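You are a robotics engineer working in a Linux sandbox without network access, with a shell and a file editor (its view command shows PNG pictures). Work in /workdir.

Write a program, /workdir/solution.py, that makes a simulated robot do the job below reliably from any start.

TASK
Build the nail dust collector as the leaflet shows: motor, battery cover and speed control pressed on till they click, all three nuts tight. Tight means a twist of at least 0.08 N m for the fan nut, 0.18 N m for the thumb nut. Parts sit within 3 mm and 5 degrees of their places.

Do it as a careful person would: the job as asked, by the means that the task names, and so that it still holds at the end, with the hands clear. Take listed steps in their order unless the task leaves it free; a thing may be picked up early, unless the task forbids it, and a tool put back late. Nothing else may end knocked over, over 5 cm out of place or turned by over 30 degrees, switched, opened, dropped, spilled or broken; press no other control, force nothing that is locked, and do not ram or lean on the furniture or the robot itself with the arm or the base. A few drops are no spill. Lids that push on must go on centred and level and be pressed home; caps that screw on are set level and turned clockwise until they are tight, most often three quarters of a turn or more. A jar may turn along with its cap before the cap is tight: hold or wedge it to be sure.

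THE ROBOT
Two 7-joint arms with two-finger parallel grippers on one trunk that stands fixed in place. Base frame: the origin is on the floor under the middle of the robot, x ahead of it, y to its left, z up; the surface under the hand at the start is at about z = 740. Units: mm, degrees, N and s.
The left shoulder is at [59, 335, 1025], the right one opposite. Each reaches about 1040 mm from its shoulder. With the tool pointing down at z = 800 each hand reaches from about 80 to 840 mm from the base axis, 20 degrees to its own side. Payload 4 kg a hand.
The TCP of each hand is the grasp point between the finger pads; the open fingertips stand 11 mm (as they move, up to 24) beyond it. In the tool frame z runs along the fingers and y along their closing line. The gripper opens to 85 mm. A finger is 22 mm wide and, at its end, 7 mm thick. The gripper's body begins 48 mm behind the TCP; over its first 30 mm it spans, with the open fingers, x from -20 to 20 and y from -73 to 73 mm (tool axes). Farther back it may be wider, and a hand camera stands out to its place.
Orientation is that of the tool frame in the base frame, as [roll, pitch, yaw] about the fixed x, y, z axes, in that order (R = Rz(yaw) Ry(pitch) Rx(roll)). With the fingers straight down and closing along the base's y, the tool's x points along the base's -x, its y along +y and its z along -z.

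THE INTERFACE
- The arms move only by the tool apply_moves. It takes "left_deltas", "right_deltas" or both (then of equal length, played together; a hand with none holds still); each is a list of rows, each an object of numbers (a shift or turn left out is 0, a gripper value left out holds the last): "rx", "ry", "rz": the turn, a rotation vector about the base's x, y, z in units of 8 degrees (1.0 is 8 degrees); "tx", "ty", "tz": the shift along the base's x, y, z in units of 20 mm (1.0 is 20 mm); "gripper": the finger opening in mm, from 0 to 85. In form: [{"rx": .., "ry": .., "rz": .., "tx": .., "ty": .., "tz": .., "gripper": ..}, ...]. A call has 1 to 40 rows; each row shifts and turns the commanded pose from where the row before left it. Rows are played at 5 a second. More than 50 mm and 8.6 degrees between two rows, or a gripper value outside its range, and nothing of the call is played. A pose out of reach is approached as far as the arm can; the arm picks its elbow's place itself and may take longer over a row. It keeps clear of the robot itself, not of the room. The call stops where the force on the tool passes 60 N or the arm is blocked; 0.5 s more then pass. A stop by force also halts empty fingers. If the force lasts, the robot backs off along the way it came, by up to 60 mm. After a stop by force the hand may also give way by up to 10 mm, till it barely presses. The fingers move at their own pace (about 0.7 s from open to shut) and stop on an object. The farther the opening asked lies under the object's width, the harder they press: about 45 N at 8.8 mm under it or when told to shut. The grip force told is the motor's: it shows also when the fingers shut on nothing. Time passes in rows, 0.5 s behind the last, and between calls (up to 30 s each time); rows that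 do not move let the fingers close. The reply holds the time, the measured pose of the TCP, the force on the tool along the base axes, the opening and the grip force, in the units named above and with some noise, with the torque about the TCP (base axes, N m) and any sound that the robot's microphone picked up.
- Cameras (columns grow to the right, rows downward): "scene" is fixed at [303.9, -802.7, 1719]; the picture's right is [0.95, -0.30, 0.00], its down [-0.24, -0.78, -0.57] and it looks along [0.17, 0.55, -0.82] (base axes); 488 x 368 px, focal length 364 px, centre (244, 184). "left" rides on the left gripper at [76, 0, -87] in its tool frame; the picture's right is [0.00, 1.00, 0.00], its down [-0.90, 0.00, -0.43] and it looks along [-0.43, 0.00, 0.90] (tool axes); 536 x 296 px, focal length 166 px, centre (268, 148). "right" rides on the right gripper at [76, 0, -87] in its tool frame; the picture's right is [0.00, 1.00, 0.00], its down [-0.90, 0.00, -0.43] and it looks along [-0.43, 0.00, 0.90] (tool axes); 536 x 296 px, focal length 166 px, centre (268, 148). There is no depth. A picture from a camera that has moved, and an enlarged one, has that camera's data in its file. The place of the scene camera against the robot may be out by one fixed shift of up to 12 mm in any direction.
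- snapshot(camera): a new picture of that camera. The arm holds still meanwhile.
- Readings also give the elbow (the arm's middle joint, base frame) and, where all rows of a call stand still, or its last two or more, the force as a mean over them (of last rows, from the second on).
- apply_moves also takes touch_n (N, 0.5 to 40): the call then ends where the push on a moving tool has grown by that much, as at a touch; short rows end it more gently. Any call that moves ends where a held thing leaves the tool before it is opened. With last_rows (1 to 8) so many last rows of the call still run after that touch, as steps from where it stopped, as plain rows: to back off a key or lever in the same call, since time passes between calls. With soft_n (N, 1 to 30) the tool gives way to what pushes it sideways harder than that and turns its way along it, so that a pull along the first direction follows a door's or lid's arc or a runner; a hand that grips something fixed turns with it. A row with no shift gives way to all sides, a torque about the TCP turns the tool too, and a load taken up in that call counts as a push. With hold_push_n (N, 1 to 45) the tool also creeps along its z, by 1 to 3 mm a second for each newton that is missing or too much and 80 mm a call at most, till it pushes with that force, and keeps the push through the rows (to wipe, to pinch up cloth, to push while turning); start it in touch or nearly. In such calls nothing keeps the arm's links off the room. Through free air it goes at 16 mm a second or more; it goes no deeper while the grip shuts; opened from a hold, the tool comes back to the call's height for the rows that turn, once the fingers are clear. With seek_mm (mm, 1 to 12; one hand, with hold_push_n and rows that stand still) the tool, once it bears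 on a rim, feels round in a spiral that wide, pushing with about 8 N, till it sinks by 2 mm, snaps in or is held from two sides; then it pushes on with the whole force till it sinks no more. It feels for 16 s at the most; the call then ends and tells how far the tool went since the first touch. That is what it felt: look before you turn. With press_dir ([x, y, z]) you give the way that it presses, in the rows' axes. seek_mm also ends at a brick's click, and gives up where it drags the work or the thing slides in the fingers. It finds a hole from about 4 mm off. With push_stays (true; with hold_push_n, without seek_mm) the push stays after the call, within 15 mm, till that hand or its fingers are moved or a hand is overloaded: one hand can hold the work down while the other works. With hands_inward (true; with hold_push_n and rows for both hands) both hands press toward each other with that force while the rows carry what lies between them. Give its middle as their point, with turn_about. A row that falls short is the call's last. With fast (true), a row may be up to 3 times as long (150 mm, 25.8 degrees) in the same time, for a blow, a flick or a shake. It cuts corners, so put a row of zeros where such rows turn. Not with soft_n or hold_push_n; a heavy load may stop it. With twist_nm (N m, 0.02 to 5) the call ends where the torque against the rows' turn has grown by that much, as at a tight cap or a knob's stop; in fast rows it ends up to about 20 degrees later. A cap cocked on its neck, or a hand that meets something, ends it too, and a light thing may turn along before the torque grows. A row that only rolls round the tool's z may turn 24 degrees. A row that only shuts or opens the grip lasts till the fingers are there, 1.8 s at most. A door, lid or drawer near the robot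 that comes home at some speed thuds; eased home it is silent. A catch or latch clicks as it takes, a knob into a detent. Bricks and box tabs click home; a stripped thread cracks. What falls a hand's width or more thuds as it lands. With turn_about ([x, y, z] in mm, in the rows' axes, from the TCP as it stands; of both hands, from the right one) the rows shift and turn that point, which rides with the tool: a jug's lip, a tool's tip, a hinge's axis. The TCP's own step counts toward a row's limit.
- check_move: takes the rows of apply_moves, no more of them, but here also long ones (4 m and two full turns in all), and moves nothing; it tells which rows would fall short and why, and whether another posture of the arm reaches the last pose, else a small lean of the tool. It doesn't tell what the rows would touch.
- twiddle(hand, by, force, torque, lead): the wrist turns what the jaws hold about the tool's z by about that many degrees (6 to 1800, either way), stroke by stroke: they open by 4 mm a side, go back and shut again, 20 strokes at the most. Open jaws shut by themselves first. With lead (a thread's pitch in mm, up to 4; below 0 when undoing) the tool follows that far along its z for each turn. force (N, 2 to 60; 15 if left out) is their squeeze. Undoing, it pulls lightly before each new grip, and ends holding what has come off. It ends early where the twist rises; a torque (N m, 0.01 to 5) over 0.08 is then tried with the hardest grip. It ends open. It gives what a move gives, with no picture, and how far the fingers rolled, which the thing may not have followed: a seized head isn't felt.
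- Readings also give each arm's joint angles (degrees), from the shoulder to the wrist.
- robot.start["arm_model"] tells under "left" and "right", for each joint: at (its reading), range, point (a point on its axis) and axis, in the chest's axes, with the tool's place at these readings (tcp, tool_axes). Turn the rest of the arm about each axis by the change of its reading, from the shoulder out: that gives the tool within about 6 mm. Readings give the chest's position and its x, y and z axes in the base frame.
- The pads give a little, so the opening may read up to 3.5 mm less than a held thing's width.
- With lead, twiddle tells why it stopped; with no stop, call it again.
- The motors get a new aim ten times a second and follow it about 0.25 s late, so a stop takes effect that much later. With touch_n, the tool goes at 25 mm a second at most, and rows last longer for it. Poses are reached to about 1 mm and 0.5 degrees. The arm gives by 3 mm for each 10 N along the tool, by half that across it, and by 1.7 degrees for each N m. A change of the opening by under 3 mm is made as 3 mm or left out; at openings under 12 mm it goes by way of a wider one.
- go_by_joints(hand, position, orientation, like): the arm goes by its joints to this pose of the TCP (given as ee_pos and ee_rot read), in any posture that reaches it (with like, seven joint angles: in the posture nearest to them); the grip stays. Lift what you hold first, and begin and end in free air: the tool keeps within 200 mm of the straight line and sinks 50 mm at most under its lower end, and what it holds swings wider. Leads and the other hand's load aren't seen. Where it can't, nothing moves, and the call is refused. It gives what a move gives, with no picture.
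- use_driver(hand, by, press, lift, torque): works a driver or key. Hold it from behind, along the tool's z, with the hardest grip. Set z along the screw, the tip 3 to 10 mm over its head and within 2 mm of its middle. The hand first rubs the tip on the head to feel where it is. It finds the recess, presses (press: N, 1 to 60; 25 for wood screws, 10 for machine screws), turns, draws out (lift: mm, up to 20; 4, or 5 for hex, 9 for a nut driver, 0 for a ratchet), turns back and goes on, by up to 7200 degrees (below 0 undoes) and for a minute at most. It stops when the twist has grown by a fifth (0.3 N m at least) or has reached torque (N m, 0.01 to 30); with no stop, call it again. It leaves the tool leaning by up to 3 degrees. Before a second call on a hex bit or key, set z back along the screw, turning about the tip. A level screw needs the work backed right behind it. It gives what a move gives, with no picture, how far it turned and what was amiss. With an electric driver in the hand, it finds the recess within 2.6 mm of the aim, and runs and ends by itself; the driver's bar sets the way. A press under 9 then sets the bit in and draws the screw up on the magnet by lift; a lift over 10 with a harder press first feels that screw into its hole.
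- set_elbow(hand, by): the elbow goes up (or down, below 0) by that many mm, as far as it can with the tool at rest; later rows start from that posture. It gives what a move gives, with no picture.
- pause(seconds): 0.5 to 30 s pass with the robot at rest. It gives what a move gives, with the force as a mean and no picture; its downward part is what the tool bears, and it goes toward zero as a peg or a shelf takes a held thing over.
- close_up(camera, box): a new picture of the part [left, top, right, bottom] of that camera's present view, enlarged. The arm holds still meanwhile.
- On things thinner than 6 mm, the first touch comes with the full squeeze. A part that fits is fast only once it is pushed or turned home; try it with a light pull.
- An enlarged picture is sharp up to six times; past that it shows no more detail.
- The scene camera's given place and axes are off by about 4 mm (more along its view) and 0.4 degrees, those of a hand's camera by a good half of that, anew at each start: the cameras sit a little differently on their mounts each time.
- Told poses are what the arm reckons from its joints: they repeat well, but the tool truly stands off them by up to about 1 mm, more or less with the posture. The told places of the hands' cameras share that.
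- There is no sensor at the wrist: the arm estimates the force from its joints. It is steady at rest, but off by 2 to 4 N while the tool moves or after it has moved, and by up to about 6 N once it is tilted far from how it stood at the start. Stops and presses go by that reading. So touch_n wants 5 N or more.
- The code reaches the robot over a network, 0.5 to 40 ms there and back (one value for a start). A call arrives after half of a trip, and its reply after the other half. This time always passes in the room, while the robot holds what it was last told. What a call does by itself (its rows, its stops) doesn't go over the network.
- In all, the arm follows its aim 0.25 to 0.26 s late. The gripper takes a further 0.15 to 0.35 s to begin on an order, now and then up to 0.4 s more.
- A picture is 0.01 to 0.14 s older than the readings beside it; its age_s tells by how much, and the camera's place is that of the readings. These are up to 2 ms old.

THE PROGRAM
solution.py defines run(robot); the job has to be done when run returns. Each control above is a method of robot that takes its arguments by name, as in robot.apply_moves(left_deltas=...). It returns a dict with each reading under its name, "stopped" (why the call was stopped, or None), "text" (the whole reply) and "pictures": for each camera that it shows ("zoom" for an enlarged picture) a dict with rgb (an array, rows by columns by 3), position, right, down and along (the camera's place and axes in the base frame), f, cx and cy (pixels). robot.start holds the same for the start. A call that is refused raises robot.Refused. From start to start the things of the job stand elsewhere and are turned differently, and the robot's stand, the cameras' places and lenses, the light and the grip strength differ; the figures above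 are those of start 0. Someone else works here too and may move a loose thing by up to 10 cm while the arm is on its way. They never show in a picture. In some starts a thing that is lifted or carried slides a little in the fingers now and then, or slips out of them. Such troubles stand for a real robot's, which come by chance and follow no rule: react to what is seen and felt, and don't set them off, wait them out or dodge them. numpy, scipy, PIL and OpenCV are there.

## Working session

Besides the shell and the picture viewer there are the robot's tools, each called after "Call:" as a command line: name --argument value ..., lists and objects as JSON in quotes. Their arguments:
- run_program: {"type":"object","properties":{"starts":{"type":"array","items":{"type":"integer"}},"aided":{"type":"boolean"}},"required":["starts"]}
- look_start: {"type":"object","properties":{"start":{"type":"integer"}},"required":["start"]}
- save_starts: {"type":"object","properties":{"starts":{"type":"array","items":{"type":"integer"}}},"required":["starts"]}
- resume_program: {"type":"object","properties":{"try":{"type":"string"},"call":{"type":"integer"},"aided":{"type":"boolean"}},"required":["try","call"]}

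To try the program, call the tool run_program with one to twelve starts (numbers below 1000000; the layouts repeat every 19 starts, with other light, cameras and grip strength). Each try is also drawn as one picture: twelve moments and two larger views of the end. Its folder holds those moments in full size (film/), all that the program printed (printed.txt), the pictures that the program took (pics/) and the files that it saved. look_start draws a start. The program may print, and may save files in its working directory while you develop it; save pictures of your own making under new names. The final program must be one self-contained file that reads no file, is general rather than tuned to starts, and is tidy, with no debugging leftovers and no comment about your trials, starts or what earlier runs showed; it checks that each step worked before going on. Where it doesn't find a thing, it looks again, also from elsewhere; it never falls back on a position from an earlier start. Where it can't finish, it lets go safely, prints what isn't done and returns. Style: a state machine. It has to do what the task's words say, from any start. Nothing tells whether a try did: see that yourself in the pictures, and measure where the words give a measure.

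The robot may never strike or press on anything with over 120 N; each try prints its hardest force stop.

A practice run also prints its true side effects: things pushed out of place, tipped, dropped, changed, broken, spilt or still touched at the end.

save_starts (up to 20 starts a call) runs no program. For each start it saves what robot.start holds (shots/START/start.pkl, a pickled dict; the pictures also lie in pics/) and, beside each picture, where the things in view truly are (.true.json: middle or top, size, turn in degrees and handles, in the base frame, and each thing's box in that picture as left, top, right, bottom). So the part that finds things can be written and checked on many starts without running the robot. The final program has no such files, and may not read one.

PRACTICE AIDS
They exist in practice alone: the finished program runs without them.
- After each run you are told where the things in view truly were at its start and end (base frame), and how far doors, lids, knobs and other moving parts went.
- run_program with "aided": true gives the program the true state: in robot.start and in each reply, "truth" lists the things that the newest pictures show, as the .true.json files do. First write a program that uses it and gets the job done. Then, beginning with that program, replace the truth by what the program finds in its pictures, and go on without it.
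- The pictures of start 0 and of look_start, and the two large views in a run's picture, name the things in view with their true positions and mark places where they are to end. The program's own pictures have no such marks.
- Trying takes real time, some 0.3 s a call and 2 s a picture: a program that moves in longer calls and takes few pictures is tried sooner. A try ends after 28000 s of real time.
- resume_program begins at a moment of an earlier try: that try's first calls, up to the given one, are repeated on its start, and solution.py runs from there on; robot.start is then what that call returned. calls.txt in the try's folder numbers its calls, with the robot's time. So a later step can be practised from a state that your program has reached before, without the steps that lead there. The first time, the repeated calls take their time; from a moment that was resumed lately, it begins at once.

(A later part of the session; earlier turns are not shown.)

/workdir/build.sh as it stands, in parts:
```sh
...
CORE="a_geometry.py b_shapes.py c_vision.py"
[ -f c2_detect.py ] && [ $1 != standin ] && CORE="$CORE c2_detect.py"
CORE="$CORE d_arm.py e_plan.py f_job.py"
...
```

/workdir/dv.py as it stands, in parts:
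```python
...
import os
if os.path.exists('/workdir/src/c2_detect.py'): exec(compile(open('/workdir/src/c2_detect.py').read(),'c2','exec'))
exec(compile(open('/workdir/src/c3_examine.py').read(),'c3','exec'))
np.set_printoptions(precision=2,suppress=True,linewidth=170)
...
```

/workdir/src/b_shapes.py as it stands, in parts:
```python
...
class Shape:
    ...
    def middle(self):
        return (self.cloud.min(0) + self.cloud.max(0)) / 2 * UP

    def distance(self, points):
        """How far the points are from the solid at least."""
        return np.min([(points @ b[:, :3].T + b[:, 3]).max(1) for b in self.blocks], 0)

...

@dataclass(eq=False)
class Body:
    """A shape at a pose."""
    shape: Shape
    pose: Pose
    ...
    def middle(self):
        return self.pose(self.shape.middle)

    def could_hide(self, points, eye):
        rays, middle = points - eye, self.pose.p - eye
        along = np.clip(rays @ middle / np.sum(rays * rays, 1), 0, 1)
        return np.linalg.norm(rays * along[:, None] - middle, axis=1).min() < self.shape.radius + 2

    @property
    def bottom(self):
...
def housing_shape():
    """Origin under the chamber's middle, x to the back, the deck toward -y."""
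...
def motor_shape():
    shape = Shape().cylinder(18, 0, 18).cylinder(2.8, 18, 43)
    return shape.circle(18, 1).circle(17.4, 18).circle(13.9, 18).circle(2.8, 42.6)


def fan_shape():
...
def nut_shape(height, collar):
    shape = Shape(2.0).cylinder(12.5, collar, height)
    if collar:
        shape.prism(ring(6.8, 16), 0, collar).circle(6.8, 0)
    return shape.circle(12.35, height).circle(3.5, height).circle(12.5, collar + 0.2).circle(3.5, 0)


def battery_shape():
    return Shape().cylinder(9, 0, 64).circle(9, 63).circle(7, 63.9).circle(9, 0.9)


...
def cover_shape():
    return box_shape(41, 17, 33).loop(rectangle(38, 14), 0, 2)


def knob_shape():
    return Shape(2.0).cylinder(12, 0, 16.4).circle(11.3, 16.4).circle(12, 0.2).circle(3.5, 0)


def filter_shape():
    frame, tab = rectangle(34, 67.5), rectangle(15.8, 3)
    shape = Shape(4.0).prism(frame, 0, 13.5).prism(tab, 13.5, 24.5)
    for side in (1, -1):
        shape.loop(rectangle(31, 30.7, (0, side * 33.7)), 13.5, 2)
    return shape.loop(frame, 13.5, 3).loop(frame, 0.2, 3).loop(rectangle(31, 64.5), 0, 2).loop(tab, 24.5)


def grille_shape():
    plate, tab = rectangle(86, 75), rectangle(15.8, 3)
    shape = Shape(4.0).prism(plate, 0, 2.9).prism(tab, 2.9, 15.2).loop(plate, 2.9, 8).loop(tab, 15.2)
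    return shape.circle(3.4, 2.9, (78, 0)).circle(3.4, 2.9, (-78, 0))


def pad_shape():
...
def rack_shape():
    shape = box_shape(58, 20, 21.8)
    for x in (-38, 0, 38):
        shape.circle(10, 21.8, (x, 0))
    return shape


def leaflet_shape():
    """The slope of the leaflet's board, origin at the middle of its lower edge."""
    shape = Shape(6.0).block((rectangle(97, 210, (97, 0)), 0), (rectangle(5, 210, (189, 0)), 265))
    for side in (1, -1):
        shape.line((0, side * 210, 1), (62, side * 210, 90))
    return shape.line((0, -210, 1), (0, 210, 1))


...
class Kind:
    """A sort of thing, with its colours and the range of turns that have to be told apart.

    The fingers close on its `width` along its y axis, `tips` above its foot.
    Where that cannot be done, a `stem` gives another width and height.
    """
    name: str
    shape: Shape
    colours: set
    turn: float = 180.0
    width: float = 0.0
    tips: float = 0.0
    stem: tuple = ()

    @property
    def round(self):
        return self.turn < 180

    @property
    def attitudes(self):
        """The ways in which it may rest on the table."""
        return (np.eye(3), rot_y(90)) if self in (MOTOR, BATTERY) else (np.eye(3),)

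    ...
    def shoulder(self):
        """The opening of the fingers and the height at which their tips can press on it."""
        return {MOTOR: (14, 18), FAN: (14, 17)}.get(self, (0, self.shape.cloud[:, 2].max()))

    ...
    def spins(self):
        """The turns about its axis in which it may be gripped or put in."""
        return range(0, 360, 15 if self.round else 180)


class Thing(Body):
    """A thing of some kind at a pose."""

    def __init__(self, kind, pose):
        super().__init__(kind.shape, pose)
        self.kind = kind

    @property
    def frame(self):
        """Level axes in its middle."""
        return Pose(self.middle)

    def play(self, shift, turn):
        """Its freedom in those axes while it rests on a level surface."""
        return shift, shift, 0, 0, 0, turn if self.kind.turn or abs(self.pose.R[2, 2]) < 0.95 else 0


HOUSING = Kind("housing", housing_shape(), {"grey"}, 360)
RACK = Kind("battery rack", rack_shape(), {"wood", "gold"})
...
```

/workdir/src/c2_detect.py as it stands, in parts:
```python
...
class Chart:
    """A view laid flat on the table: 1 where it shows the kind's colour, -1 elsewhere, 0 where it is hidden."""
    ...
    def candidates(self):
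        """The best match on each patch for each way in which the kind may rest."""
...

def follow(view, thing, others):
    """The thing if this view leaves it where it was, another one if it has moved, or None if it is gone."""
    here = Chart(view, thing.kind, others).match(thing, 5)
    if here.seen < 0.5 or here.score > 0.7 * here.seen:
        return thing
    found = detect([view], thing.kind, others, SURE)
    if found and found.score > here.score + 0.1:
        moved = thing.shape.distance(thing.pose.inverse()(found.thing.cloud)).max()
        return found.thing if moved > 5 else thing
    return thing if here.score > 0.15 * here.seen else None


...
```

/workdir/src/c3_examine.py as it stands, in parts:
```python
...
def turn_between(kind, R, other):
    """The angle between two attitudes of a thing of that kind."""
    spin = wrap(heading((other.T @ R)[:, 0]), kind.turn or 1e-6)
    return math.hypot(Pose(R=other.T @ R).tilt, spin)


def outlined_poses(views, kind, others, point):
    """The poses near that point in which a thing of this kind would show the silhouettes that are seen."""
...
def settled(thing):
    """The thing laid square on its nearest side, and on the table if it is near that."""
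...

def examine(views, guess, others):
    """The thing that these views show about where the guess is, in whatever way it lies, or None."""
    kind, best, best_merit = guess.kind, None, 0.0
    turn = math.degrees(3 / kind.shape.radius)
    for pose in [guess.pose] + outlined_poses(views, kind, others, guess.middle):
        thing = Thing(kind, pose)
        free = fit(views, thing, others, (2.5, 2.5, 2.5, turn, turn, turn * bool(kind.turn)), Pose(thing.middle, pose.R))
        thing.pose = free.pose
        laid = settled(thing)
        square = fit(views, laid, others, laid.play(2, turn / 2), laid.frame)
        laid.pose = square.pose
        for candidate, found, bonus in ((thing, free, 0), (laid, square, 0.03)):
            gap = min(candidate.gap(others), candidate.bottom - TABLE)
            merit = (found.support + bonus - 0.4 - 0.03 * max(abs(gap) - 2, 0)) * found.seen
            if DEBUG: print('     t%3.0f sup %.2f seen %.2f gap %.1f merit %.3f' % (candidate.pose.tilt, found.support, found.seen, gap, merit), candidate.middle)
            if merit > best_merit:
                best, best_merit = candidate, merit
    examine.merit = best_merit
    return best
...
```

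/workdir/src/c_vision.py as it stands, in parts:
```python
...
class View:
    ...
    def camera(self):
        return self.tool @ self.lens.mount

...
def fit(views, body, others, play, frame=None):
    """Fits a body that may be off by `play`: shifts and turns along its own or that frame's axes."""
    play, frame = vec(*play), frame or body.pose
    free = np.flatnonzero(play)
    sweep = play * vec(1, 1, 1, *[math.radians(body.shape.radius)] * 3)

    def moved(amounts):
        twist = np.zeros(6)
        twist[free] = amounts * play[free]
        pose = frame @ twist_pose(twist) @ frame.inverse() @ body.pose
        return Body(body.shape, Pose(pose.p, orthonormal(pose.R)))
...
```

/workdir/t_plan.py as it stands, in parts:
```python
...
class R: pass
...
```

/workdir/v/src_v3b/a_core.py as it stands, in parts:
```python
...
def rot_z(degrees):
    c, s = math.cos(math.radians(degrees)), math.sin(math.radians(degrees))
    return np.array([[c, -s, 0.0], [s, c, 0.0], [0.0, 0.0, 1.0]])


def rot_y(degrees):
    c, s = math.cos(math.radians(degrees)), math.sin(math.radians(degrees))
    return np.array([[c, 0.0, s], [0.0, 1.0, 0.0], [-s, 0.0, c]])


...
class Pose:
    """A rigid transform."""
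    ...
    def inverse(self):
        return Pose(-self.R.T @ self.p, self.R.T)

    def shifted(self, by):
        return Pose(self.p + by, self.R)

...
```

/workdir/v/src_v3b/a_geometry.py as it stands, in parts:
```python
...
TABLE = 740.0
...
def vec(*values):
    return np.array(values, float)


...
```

```bash
cd /workdir && awk 'NR>1046 && /== SCREW/{f=1} f{print}' runs/028_start23/log.txt | head -12 | cut -c1-150; awk 'NR>1046 && /== SCREW/{print prev2; print prev; exit} {prev2=prev; prev=$0}' runs/028_start23/log.txt | cut -c1-150; echo; awk 'NR>798 && /== SCREW/{print prev2; print prev; exit} {prev2=prev; prev=$0}' runs/028_start32/log.txt | cut -c1-150;  awk 'NR>798 && /== SCREW/{f=1} f{print}' runs/028_start32/log.txt | head -8 | cut -c1-150; echo; awk '/== SCREW 2/{f=1} /== RELEASE 2/{f=0} f{print}' runs/028_start32/log.txt | cut -c8-190 | sed 's/apply //; s/ln 0.[0-9] //' | head -52
```

```text
1331.4 == SCREW 12 thumb nut
1332.1    #894 r apply 1r d(-0.8 -0.2 -2.5 rz0)  -> [ 639.2 -191.8  851.4] yaw 157.3 ln 0.3 F [-2.1  0.1  1.5] Mz 0.22 w 23.9/40   
1337.5    #895 r apply 12r d(0.0 0.0 -0.8 rz-288) {'twist_nm': 0.45} -> [ 639.5 -192.8  850.5] yaw -131.1 ln 0.3 F [-0.6  1.8  3.7] Mz 0.16 w 23.9/40 
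1338.2    #896 r apply 1r d(0.8 0.2 2.4 rz0)  -> [ 639.5 -193.   850.5] yaw -131.0 ln 0.1 F [ 1.1  0.6 -0.2] Mz 0.16 w 23.9/40   
1339.5    #897 r apply 2r d(0.0 0.0 0.0 rz0) g33  -> [ 640.4 -192.9  850. ] yaw -131.0 ln 0.1 F [ 0.7  0.5 -0.8] Mz 0.16 w 33.2/0   
1344.2    #898 r apply 12r d(0.0 0.0 0.0 rz288)  -> [ 640.1 -193.3  849.5] yaw 157.1 ln 0.1 F [ 1.   2.  -1.2] Mz 0.01 w 33.2/0   
1344.9    #899 r apply 1r d(0.0 0.0 0.1 rz0)  -> [ 640.3 -193.   849.8] yaw 157.1 ln 0.1 F [ 0.7  1.8 -1.2] Mz 0.01 w 33.2/0   
1346.2    #900 r apply 2r d(0.0 0.0 0.0 rz0) g15  -> [ 640.3 -192.7  850.2] yaw 157.1 ln 0.1 F [ 0.9  2.2 -1.4] Mz 0.00 w 26.0/40   
1346.9    #901 r apply 1r d(-0.8 -0.2 -2.5 rz0)  -> [ 640.1 -192.8  850.1] yaw 157.1 ln 0.2 F [2.1 2.1 1.5] Mz -0.01 w 26.0/39   
1353.2    #902 r apply 12r d(0.0 0.0 -0.8 rz-288) {'twist_nm': 0.45} -> [ 640.1 -192.4  849.9] yaw -131.1 ln 0.0 F [-1.7 -1.3  3.9] Mz -0.09 w 26.0/39
1354.0    #903 r apply 1r d(0.8 0.2 2.6 rz0)  -> [ 640.3 -192.3  850. ] yaw -131.1 ln 0.1 F [-1.1 -1.4  0.3] Mz -0.13 w 26.0/39   
1355.1    #904 r apply 2r d(0.0 0.0 0.0 rz0) g33  -> [ 640.  -192.2  849.2] yaw -130.8 ln 0.1 F [-0.6 -1.  -0.7] Mz -0.09 w 32.9/0   
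1328.9    #892 r apply 1r d(0.3 0.4 -4.0 rz0) {'touch_n': 10} -> [ 639.8 -192.4  866.5] yaw 157.2 ln 0.3 F [-1.3 -1.9 -2.4] Mz 0.00 w 23.9/40   
1331.4    #893 r apply 9r d(0.0 0.0 -20.6 rz0) {'touch_n': 7} -> [ 639.2 -191.8  851.4] yaw 157.2 ln 0.2 F [-1.1 -1.  -1.2] Mz 0.21 w 23.9/40  STOP:st

1005.4    #668 l apply 1r d(0.4 -0.2 -4.0 rz0) {'touch_n': 10} -> [539.5  63.4 866.4] yaw 114.8 ln 0.1 F [ 0.  -1.5 -1.5] Mz 0.03 w 25.6/42   
1007.8    #669 l apply 9r d(0.0 0.0 -20.6 rz0) {'touch_n': 7} -> [539.6  62.9 851.8] yaw 114.8 ln 0.1 F [ 0.4 -1.6  0.4] Mz 0.13 w 25.6/43  STOP:stopp
1007.8 == SCREW 11 thumb nut
1008.5    #670 l apply 1r d(-0.7 0.4 -2.5 rz0)  -> [539.6  63.  851.7] yaw 114.9 ln 0.1 F [ 1.2 -1.9  3.1] Mz 0.12 w 25.6/42   
1013.0    #671 l apply 12r d(0.0 0.0 -0.8 rz-288) {'twist_nm': 0.45} -> [538.4  62.5 850.8] yaw -173.3 ln 0.4 F [-1.7 -1.4  3.1] Mz -0.02 w 25.6/42   
1013.7    #672 l apply 1r d(0.7 -0.4 2.3 rz0)  -> [538.4  62.5 850.8] yaw -173.2 ln 0.2 F [-2.9 -1.6 -0.8] Mz -0.05 w 25.6/42   
1015.0    #673 l apply 2r d(0.0 0.0 0.0 rz0) g33  -> [539.7  62.9 850.6] yaw -173.2 ln 0.2 F [-0.4 -1.6 -1.1] Mz -0.09 w 33.6/0   
1019.7    #674 l apply 12r d(0.0 0.0 0.0 rz288)  -> [539.6  62.7 850.1] yaw 115.0 ln 0.3 F [ 0.2 -0.9 -0.2] Mz 0.09 w 33.6/0   
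1020.4    #675 l apply 1r d(0.1 -0.0 0.2 rz0)  -> [539.6  62.9 850.1] yaw 114.8 ln 0.2 F [ 0.3 -1.2 -0.4] Mz 0.09 w 33.6/0   
1021.9    #676 l apply 2r d(0.0 0.0 0.0 rz0) g15  -> [539.6  62.9 850.2] yaw 114.8 ln 0.2 F [ 0.3 -1.5  0. ] Mz 0.13 w 23.9/38   

== SCREW 2 fan nut
   #210 l 1r d(-0.7 0.5 -2.5 rz0)  -> [540.3 -16.6 812.7] yaw 108.1 F [-0.2  0.1  4.4] Mz 0.07 w 24.8/38   
   #211 l 12r d(0.0 0.0 -0.8 rz-288) {'twist_nm': 0.45} -> [540.  -16.1 811.7] yaw -179.7 F [-1.4  0.8  6.3] Mz 0.18 w 24.4/36   
   #212 l 1r d(0.6 -0.4 2.2 rz0)  -> [539.9 -16.1 811.7] yaw -179.7 F [-0.2  0.   3. ] Mz 0.20 w 24.4/36   
   #213 l 2r d(0.0 0.0 0.0 rz0) g33  -> [539.8 -16.3 811.3] yaw -179.7 F [ 0.5 -0.8  0.5] Mz 0.03 w 33.2/0   
   #214 l 12r d(0.0 0.0 0.0 rz288)  -> [539.7 -17.1 811.4] yaw 108.2 F [0.2 0.3 0. ] Mz -0.03 w 33.2/0   
   #215 l 1r d(0.1 -0.1 0.3 rz0)  -> [539.8 -16.7 811.5] yaw 107.9 F [0.4 0.3 0.4] Mz -0.05 w 33.2/0   
   #216 l 2r d(0.0 0.0 0.0 rz0) g15  -> [540.3 -16.6 811.8] yaw 107.9 F [2.  0.8 0.5] Mz -0.09 w 25.6/41   
   #217 l 1r d(-0.7 0.5 -2.5 rz0)  -> [540.2 -16.6 811.6] yaw 107.9 F [1.3 0.5 5.5] Mz -0.08 w 25.6/40   heard: pop 
   #218 l 12r d(0.0 0.0 -0.8 rz-288) {'twist_nm': 0.45} -> [540.3 -16.4 810.7] yaw -179.6 F [0.9 0.7 2.9] Mz -0.03 w 25.6/41   
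   #219 l 1r d(0.5 -0.4 2.0 rz0)  -> [540.5 -16.4 810.6] yaw -179.6 F [0.6 0.6 1.8] Mz -0.03 w 25.6/41   
   #220 l 2r d(0.0 0.0 0.0 rz0) g33  -> [539.6 -16.4 809.9] yaw -179.9 F [-0.6 -0.2 -0.9] Mz 0.19 w 32.3/0   heard: snap 
   #221 l 12r d(0.0 0.0 0.0 rz288)  -> [539.4 -16.5 810.3] yaw 108.4 F [-0.2 -0.1 -1.3] Mz -0.04 w 32.3/0   
   #222 l 1r d(0.1 -0.1 0.5 rz0)  -> [539.7 -16.2 810. ] yaw 108.1 F [-0.1  0.1 -0.9] Mz 0.01 w 32.3/0   
   #223 l 2r d(0.0 0.0 0.0 rz0) g15  -> [540.1 -16.1 810.3] yaw 108.1 F [ 1.   0.2 -0.5] Mz -0.07 w 25.6/42   
   #224 l 1r d(-0.7 0.5 -2.5 rz0)  -> [540.1 -16.1 810.2] yaw 108.1 F [ 1.5 -0.2  1.7] Mz -0.07 w 25.6/42   
   #225 l 12r d(0.0 0.0 -0.8 rz-288) {'twist_nm': 0.45} -> [539.9 -16.5 809.4] yaw -179.9 F [-1.5  0.9  3.3] Mz 0.02 w 25.2/42   heard: pop 
   #226 l 1r d(0.4 -0.3 1.5 rz0)  -> [539.8 -16.6 809.4] yaw 179.9 F [-0.8  0.3  0.8] Mz 0.00 w 25.2/42   
   #227 l 2r d(0.0 0.0 0.0 rz0) g33  -> [540.  -16.8 808.5] yaw 179.9 F [-1.4 -1.5 -1.5] Mz 0.00 w 33.2/0   heard: snap 
   #228 l 12r d(0.0 0.0 0.0 rz288)  -> [540.  -16.4 808.6] yaw 108.2 F [-0.9 -0.7 -0.6] Mz 0.04 w 33.2/0   
   #229 l 1r d(0.3 -0.2 1.0 rz0)  -> [539.9 -16.  809.1] yaw 107.9 F [-1.3 -1.1 -0.7] Mz 0.01 w 33.2/0   
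   #230 l 2r d(0.0 0.0 0.0 rz0) g15  -> [540.3 -15.9 809.3] yaw 107.9 F [ 0.6 -0.8  0.1] Mz -0.01 w 24.8/38   
   #231 l 1r d(-0.7 0.5 -2.5 rz0)  -> [540.3 -15.8 809.3] yaw 107.9 F [ 0.7 -0.9  4.6] Mz -0.03 w 24.8/37   
   #232 l 12r d(0.0 0.0 -0.8 rz-288) {'twist_nm': 0.45} -> [540.1 -16.4 808.5] yaw -179.8 F [0.  0.2 2.9] Mz 0.12 w 24.4/35   heard: pop 
   #233 l 1r d(0.4 -0.3 1.4 rz0)  -> [540.1 -16.4 808.4] yaw -179.8 F [-0.1  0.6  2.5] Mz 0.14 w 24.4/35   
   #234 l 2r d(0.0 0.0 0.0 rz0) g33  -> [540.2 -16.6 806.2] yaw -179.8 F [ 0.2 -1.2 -0.6] Mz 0.18 w 33.2/0   heard: snap 
   #235 l 12r d(0.0 0.0 0.0 rz288)  -> [539.8 -16.7 806.9] yaw 108.2 F [ 0.8 -0.1 -2.1] Mz -0.11 w 33.2/0   
   #236 l 1r d(0.3 -0.2 1.1 rz0)  -> [539.9 -17.1 808.4] yaw 108.1 F [ 0.6  0.3 -3.6] Mz 0.00 w 33.2/0   
   #237 l 2r d(0.0 0.0 0.0 rz0) g15  -> [540.3 -16.9 808.5] yaw 108.1 F [ 2.1  0.2 -3.1] Mz -0.02 w 26.0/41   
   #238 l 1r d(-0.7 0.5 -2.5 rz0)  -> [540.3 -16.9 808.5] yaw 108.1 F [2.3 0.1 1.2] Mz -0.02 w 26.0/41   
   #239 l 12r d(0.0 0.0 -0.8 rz-288) {'twist_nm': 0.45} -> [540.  -16.6 807.5] yaw -179.7 F [0.5 0.5 1.9] Mz -0.18 w 26.0/41   heard: pop 
   #240 l 1r d(0.3 -0.2 1.2 rz0)  -> [540.2 -16.7 807.5] yaw -179.8 F [-0.9  1.6  1.5] Mz -0.18 w 26.0/42   
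   #241 l 2r d(0.0 0.0 0.0 rz0) g33  -> [539.3 -16.3 805.3] yaw -179.8 F [-0.4  0.5 -1. ] Mz -0.08 w 32.8/0   
   #242 l 12r d(0.0 0.0 0.0 rz288)  -> [539.4 -16.4 805.3] yaw 108.3 F [ 0.5  0.6 -2.6] Mz -0.08 w 32.8/0   
   #243 l 1r d(0.3 -0.3 1.3 rz0)  -> [539.9 -16.8 806.8] yaw 108.0 F [ 0.5  0.4 -2.2] Mz -0.10 w 32.8/0   
   #244 l 2r d(0.0 0.0 0.0 rz0) g15  -> [539.9 -16.8 807. ] yaw 108.0 F [ 0.8  0.5 -1.8] Mz -0.16 w 25.2/40   
   #245 l 7r d(0.0 0.0 0.0 rz0) {'hold_push_n': 20, 'press_dir': [-0.25402207028826257, 0.18351625707218308, -0.9496286491027328]} -> [539.8 -16.3 805.5] yaw 107.8 F [ 1.
   #246 l 7r d(0.0 0.0 0.0 rz0) {'hold_push_n': 28, 'press_dir': [-0.2541295744231449, 0.18336735861878437, -0.9496286491027328]} -> [539.7 -16.2 805.5] yaw 107.8 ln 1.3 F [ 2.6
   #247 l 7r d(0.0 0.0 0.0 rz0) {'hold_push_n': 36, 'press_dir': [-0.2541365740343979, 0.18335765743861807, -0.9496286491027328]} -> [539.8 -15.6 805. ] yaw 107.8 ln 1.7 F [ 3.1
   #248 l 7r d(0.0 0.0 0.0 rz0) {'hold_push_n': 3, 'press_dir': [-0.2543055070031974, 0.18312328609755046, -0.9496286491027328]} -> [540.1 -15.9 805.1] yaw 108.0 F [1.6 0
   #249 l 1r d(0.7 -0.5 2.7 rz0)  -> [540.  -15.9 805. ] yaw 108.0 F [ 2.1 -0.3 -0.4] Mz 0.05 w 23.9/36   heard: pop 
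   #250 l 12r d(0.0 0.0 -0.8 rz-288) {'twist_nm': 0.45} -> [539.2 -15.9 804.4] yaw -180.0 F [-0.5  0.4  2.3] Mz -0.17 w 23.9/36   heard: snap 
   #251 l 1r d(-0.3 0.2 -1.1 rz0)  -> [539.2 -15.9 804.4] yaw 179.8 F [-0.6  0.4  3.9] Mz -0.22 w 23.9/36   
   #252 l 2r d(0.0 0.0 0.0 rz0) g33  -> [539.2 -16.  804.4] yaw 179.6 F [ 0.2 -0.1 -1.3] Mz -0.10 w 33.2/0   
   #253 l 12r d(0.0 0.0 0.0 rz288)  -> [538.7 -16.6 801.9] yaw 108.3 F [ 0.  -0.9  0. ] Mz 0.02 w 33.2/0   
   #254 l 1r d(1.0 -0.7 3.6 rz0)  -> [539.9 -16.6 805.4] yaw 108.1 F [ 0.  -0.3 -0.9] Mz -0.09 w 33.2/0   
   #255 l 2r d(0.0 0.0 0.0 rz0) g15  -> [539.6 -16.7 805.4] yaw 108.1 F [-1.3 -0.5  0.1] Mz -0.13 w 26.0/43   
   #256 l 1r d(-0.7 0.5 -2.5 rz0)  -> [539.6 -16.6 805.4] yaw 108.1 F [-0.6 -0.7  4.2] Mz -0.11 w 26.0/42   
   #257 l 36r d(0.0 0.0 -0.8 rz-288) {'twist_nm': 0.28} -> [538.6 -15.6 805. ] yaw -23.1 F [ 0.9 -1.2 -1.1] Mz 0.02 w 26.0/42  STOP:stopped in row 17 (left hand): the tor
   #258 l 1r d(0.0 0.0 0.0 rz0)  -> [538.6 -15.6 805. ] yaw -23.1 F [ 0.9 -1.5 -1. ] Mz 0.04 w 26.0/42   
   #259 l 2r d(0.0 0.0 0.0 rz0) g33  -> [538.5 -15.7 805. ] yaw -23.1 F [ 1.2 -1.4 -1. ] Mz 0.03 w 32.8/0   
   #260 l 6r d(0.0 0.0 0.0 rz131)  -> [538.4 -15.6 804.9] yaw 108.2 F [ 0.4  1.2 -0.8] Mz 0.06 w 32.8/0   
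```

```bash
cd /workdir && cp -r src v/src_v3c && python3 - <<'E'
import re
def sub(path, old, new, count=1):
    s=open(path).read()
    assert s.count(old)>=1, (path, old[:60])
    assert count!=1 or s.count(old)==1, (path, old[:60], s.count(old))
    open(path,'w').write(s.replace(old,new))
B='src/b_shapes.py'
sub(B,'''        return self.pose(self.shape.middle)

''','''        return self.pose(self.shape.middle)

    @property
    def frame(self):
        """Level axes in its middle."""
        return Pose(self.middle)

''')
sub(B,'''    The fingers close on its `width` along its y axis, `tips` above its foot.
    Where that cannot be done, a `stem` gives another width and height.
    """''','''    The fingers close on its `width` along its y axis, `tips` above its foot.
    For a part that does not stand free there are `more_holds`, each a width,
    the axes of the closing line and the point between the fingers.
    """''')
sub(B,'''    stem: tuple = ()

''','''    more_holds: tuple = ()

    @property
    def holds(self):
        return (self.width, ALONG_Y, (0, 0, self.tips + 6)), *self.more_holds

''')
sub(B,'''        """The ways in which it may rest on the table."""''','''        """The ways in which it is likely to rest on the table."""''')
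sub(B,'''{MOTOR: (14, 18), FAN: (14, 17)}''','''{MOTOR: (14, 18), FAN: (14, 17), FAN_NUT: (8, 11)}''')
sub(B,'''        return range(0, 360, 15 if self.round else 180)

''','''        return range(0, 360, 15 if self.round else 180)

    @property
    def flip(self):
        """The half turn that stands it on its head."""
        return Pose(2 * self.shape.middle, rot_y(180))

''')
sub(B,'''    """A thing of some kind at a pose."""

    def __init__(self, kind, pose):
        super().__init__(kind.shape, pose)
        self.kind = kind

    @property
    def frame(self):
        """Level axes in its middle."""
        return Pose(self.middle)

    def play(self, shift, turn):
        """Its freedom in those axes while it rests on a level surface."""''','''    """A thing of some kind at a pose. One that may have fallen is in doubt till it has been examined."""

    def __init__(self, kind, pose):
        super().__init__(kind.shape, pose)
        self.kind = kind
        self.fallen = self.in_doubt = False

    def play(self, shift, turn):
        """Its freedom in level axes while it rests on a level surface."""''')
s=open(B).read()
a=s.index('HOUSING = Kind('); b=s.index('\n\n@dataclass(eq=False)\nclass Step')
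s=s[:a]+'''ALONG_X, ALONG_Y, ALONG_Z = rot_z(90), np.eye(3), rot_y(90) @ rot_z(90)

HOUSING = Kind("housing", housing_shape(), {"grey"}, 360)
RACK = Kind("battery rack", rack_shape(), {"wood", "gold"})
LEAFLET = Kind("leaflet", leaflet_shape(), {"grey", "pink", "teal", "blue", "red", "gold"}, 50)
MOTOR = Kind("fan motor", motor_shape(), {"grey", "gold"}, 0, 36, 8,
             ((36, ALONG_Y, (0, 0, 5)), (18, ALONG_Z, (12, 0, 9)), (5.6, ALONG_Y, (0, 0, 32))))
FAN = Kind("fan wheel", fan_shape(), {"grey"}, 360 / 7, 30, 9)
FAN_NUT = Kind("fan nut", nut_shape(11, 0), {"red"}, 0, 25, 2.5,
               ((25, ALONG_Y, (0, 0, 2.5)), (11, ALONG_Z, (3, 0, 5.5))))
BATTERY = Kind("battery", battery_shape(), {"blue"}, 0, 18, 51,
               ((18, ALONG_Y, (0, 0, 38)), (18, ALONG_Y, (0, 0, 12)), (65, ALONG_Z, (0, 0, 32))))
COVER = Kind("battery cover", cover_shape(), {"pink"}, 180, 34, 15,
             ((34, ALONG_Y, (0, 0, 10)), (34, ALONG_Y, (27, 0, 16)), (33, ALONG_Z, (0, 10, 16.5))))
KNOB = Kind("speed control", knob_shape(), {"grey"}, 0, 24, 4,
            ((24, ALONG_Y, (0, 0, 5)), (16.4, ALONG_Z, (3, 0, 8.2))))
FILTER = Kind("filter", filter_shape(), {"teal"}, 180, 6, 15.5,
              ((68, ALONG_X, (0, 0, 8)), (68, ALONG_X, (0, 45, 8)), (13.5, ALONG_Z, (24, 35, 6.7))))
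GRILLE = Kind("grille", grille_shape(), {"grey"}, 180, 6, 5)
THUMB_NUT = Kind("thumb nut", nut_shape(11.6, 3), {"gold", "wood"}, 0, 25, 2.5,
                 ((25, ALONG_Y, (0, 0, 5)), (11.6, ALONG_Z, (3, 0, 5.8))))
PAD = Kind("wrist pad", pad_shape(), {"pink"}, 180, 43, 19,
           ((43, ALONG_Y, (0, 0, 12)), (43, ALONG_Y, (45, 0, 15)), (30, ALONG_Z, (0, 10, 15))))
'''+s[b:]
open(B,'w').write(s)

C='src/c_vision.py'
sub(C,'''shifts and turns along its own or that frame's axes."""
    play, frame = vec(*play), frame or body.pose''','''shifts and turns along level axes or those of that frame."""
    play, frame = vec(*play), frame or body.frame''')

D='src/c2_detect.py'
sub(D,'''def follow(view, thing, others):''','''def suspect(views, kind, others, area):
    """A thing of this kind at the likeliest patch of its colour, on what lies behind that patch, or None."""
    matches = [(match, view.camera.p) for view in views for match in Chart(view, kind, others).candidates()
               if match.score > 0.2 and outside(area, match.thing.pose.p[:2]) < 200]
    if not matches:
        return None
    match, eye = max(matches, key=lambda pair: pair[0].score)
    thing = match.thing
    ray = np.linspace(eye, thing.middle, 100)
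    met = np.any([other.shape.distance(other.pose.inverse()(ray)) < 3 for other in others], 0)
    return Thing(kind, thing.pose.shifted(ray[np.argmax(met) - 1] - thing.middle))


def outside(area, points):
    """How far the points are outside of a convex area."""
    return (points @ area.equations[:, :2].T + area.equations[:, 2]).max(-1)


def follow(view, thing, others):''')

X='src/c3_examine.py'
s=open(X).read()
a=s.index('def examine(views')
s=s[:a]+'''def make_out(views, guess, others):
    """The thing that these views show about where the guess is, in whatever way it lies, or None.

    One that looks the same both ways up is taken to point the way the guess does.
    """
    kind, best, best_merit = guess.kind, None, 0.0
    turn = math.degrees(3 / kind.shape.radius)
    for pose in [guess.pose] + outlined_poses(views, kind, others, guess.middle):
        thing = Thing(kind, pose)
        play = (2.5, 2.5, 2.5, turn, turn, turn * bool(kind.turn))
        free = fit(views, thing, others, play, Pose(thing.middle, pose.R))
        thing.pose = free.pose
        laid = settled(thing)
        leaning = turn_between(kind, laid.pose.R, thing.pose.R) > 4
        square = fit(views, laid, others, laid.play(2, turn / 2))
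        laid.pose = square.pose
        for candidate, found, bonus in [(laid, square, 0.03)] + [(thing, free, 0.0)] * leaning:
            gap = min(candidate.gap(others), candidate.bottom - TABLE)
            merit = (found.support + bonus - 0.4 - 0.03 * np.clip(abs(gap) - 2, 0, 7)) * found.seen
            if merit > best_merit:
                best, best_merit = candidate, merit
    if best and kind in (FAN_NUT, BATTERY) and best.pose.R[:, 2] @ guess.pose.R[:, 2] < 0:
        best.pose = best.pose @ kind.flip
    return best
'''
open(X,'w').write(s)
E
sed -i 's/c2_detect.py"$/c2_detect.py c3_examine.py"/' build.sh; cat dv.py | head -30; cat t_plan.py
```

```text
import sys, pickle, glob, json, time, numpy as np, cv2
from mont import mont
for _f in ('a_geometry','b_shapes','c_vision'):
    exec(compile(open(f'/workdir/src/{_f}.py').read(),_f,'exec'))
import os
if os.path.exists('/workdir/src/c2_detect.py'): exec(compile(open('/workdir/src/c2_detect.py').read(),'c2','exec'))
exec(compile(open('/workdir/src/c3_examine.py').read(),'c3','exec'))
np.set_printoptions(precision=2,suppress=True,linewidth=170)
exec(open('/workdir/src/dev_truth.py').read())
def load(run):
    S=pickle.load(open(f'/workdir/runs/{run}/shots.pkl','rb'))
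    L={'left':Lens(),'right':Lens()}
    S=[s for s in S if s['hand']!='scene']
    for s in S: s['v']=View(s['pic'],L[s['hand']],s['pos'],s['width'])
    return S,L
def draw(v,body,others=(),scale=2,im=None,reach=.8):
    if im is None: im=cv2.resize(v.rgb,None,fx=scale,fy=scale,interpolation=cv2.INTER_CUBIC)
    f=Profiles(v,body,others,2)
    if len(f.points):
        o,c=f.nearest(reach)
        for p,oo,cc in zip((v.project(f.points)+.5)*scale-.5,o,c):
            cv2.circle(im,tuple(np.round(p*8).astype(int).tolist()),9,(0,255,0) if cc>.5 and abs(oo)<max(.6,f.pixel) else (255,0,0) if cc>.5 else (0,128,255),-1,cv2.LINE_AA,3)
    return im
def text(im,t):
    cv2.putText(im,t,(4,18),0,.6,(255,255,0),1,cv2.LINE_AA); return im
def loads(run,own=True):
    S=[]; L={'left':Lens(),'right':Lens()}
    with open(f'/workdir/runs/{run}/shots.pks','rb') as f:
        while True:
            try: s=pickle.load(f)
from dv import *
for _f in ('d_arm','e_plan'): exec(compile(open(f'/workdir/src/{_f}.py').read(),_f,'exec'))
class R: pass
def truths(k):
    TT={}
    for c in ('scene','right','left'):
        for t in json.load(open(f'/workdir/shots/{k}/pics/000_{c}.true.json'))['things']: TT[(t['name'],tuple(t['centre']))]=t
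    return [t for t in TT.values() if t['name'] in NAMES]
EXTRA={5:[],11:[],13:[],17:[]}
def world_of(k):
    w=World()
    for t in truths(k):
        th=Thing(NAMES[t['name']],true_pose(t))
        w.known.append(th)
    w.area=ConvexHull(np.vstack([t.cloud[:,:2] for t in w.things()]))
    w.calibrated=True; w.known.append(Thing(LEAFLET,upright(*(w.housing.pose.p+vec(198,-25,0)))))
    return w
if __name__=='__main__':
  for k in map(int,sys.argv[1:]):
    r=R(); r.start=pickle.load(open(f'shots/{k}/start.pkl','rb')); arms=[Arm(r,h,Ear()) for h in HANDS]
    w=world_of(k); last=None; out=[]; t0=time.time(); n=0
    while w.done<len(STEPS):
        if not [t for t in w.loose if t.kind is w.step.kind]: out.append('('+w.step.kind.name+' unseen)'); w.done+=1; continue
        m=plan_move(w,arms,last); n+=1
        if m is None or n>4: out.append('**FAIL '+w.step.kind.name); w.done+=1; n=0; continue
        last=m.arm; T=m.part.pose@m.grasp
        if m.final:
            out.append('%s%s%.0f'%(m.part.kind.name[:3],m.arm.name[0].upper(),room_for(m.arm,T,m.grasp.opening,w.things(but=m.part)))+('/%.1f'%room_for(m.arm,w.housing.pose@m.goal.raised(w.step.rest)@m.grasp,round(m.part.kind.width+6),w.things(but=m.part)) if k==0 else '')); w.known.remove(m.part); w.done+=1; n=0
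        else:
            out.append('[%s %s lean %.0f>%.0f w%.0f room %.0f to %.0f,%.0f]'%(m.part.kind.name,m.arm.name[0].upper(),180-T.tilt,180-m.grasp.tilt,m.grasp.width,room_for(m.arm,T,m.grasp.opening,w.things(but=m.part)),*m.goal.p[:2])); m.part.pose=m.goal
    print(k,'%.0fs'%(time.time()-t0),' '.join(out))
```

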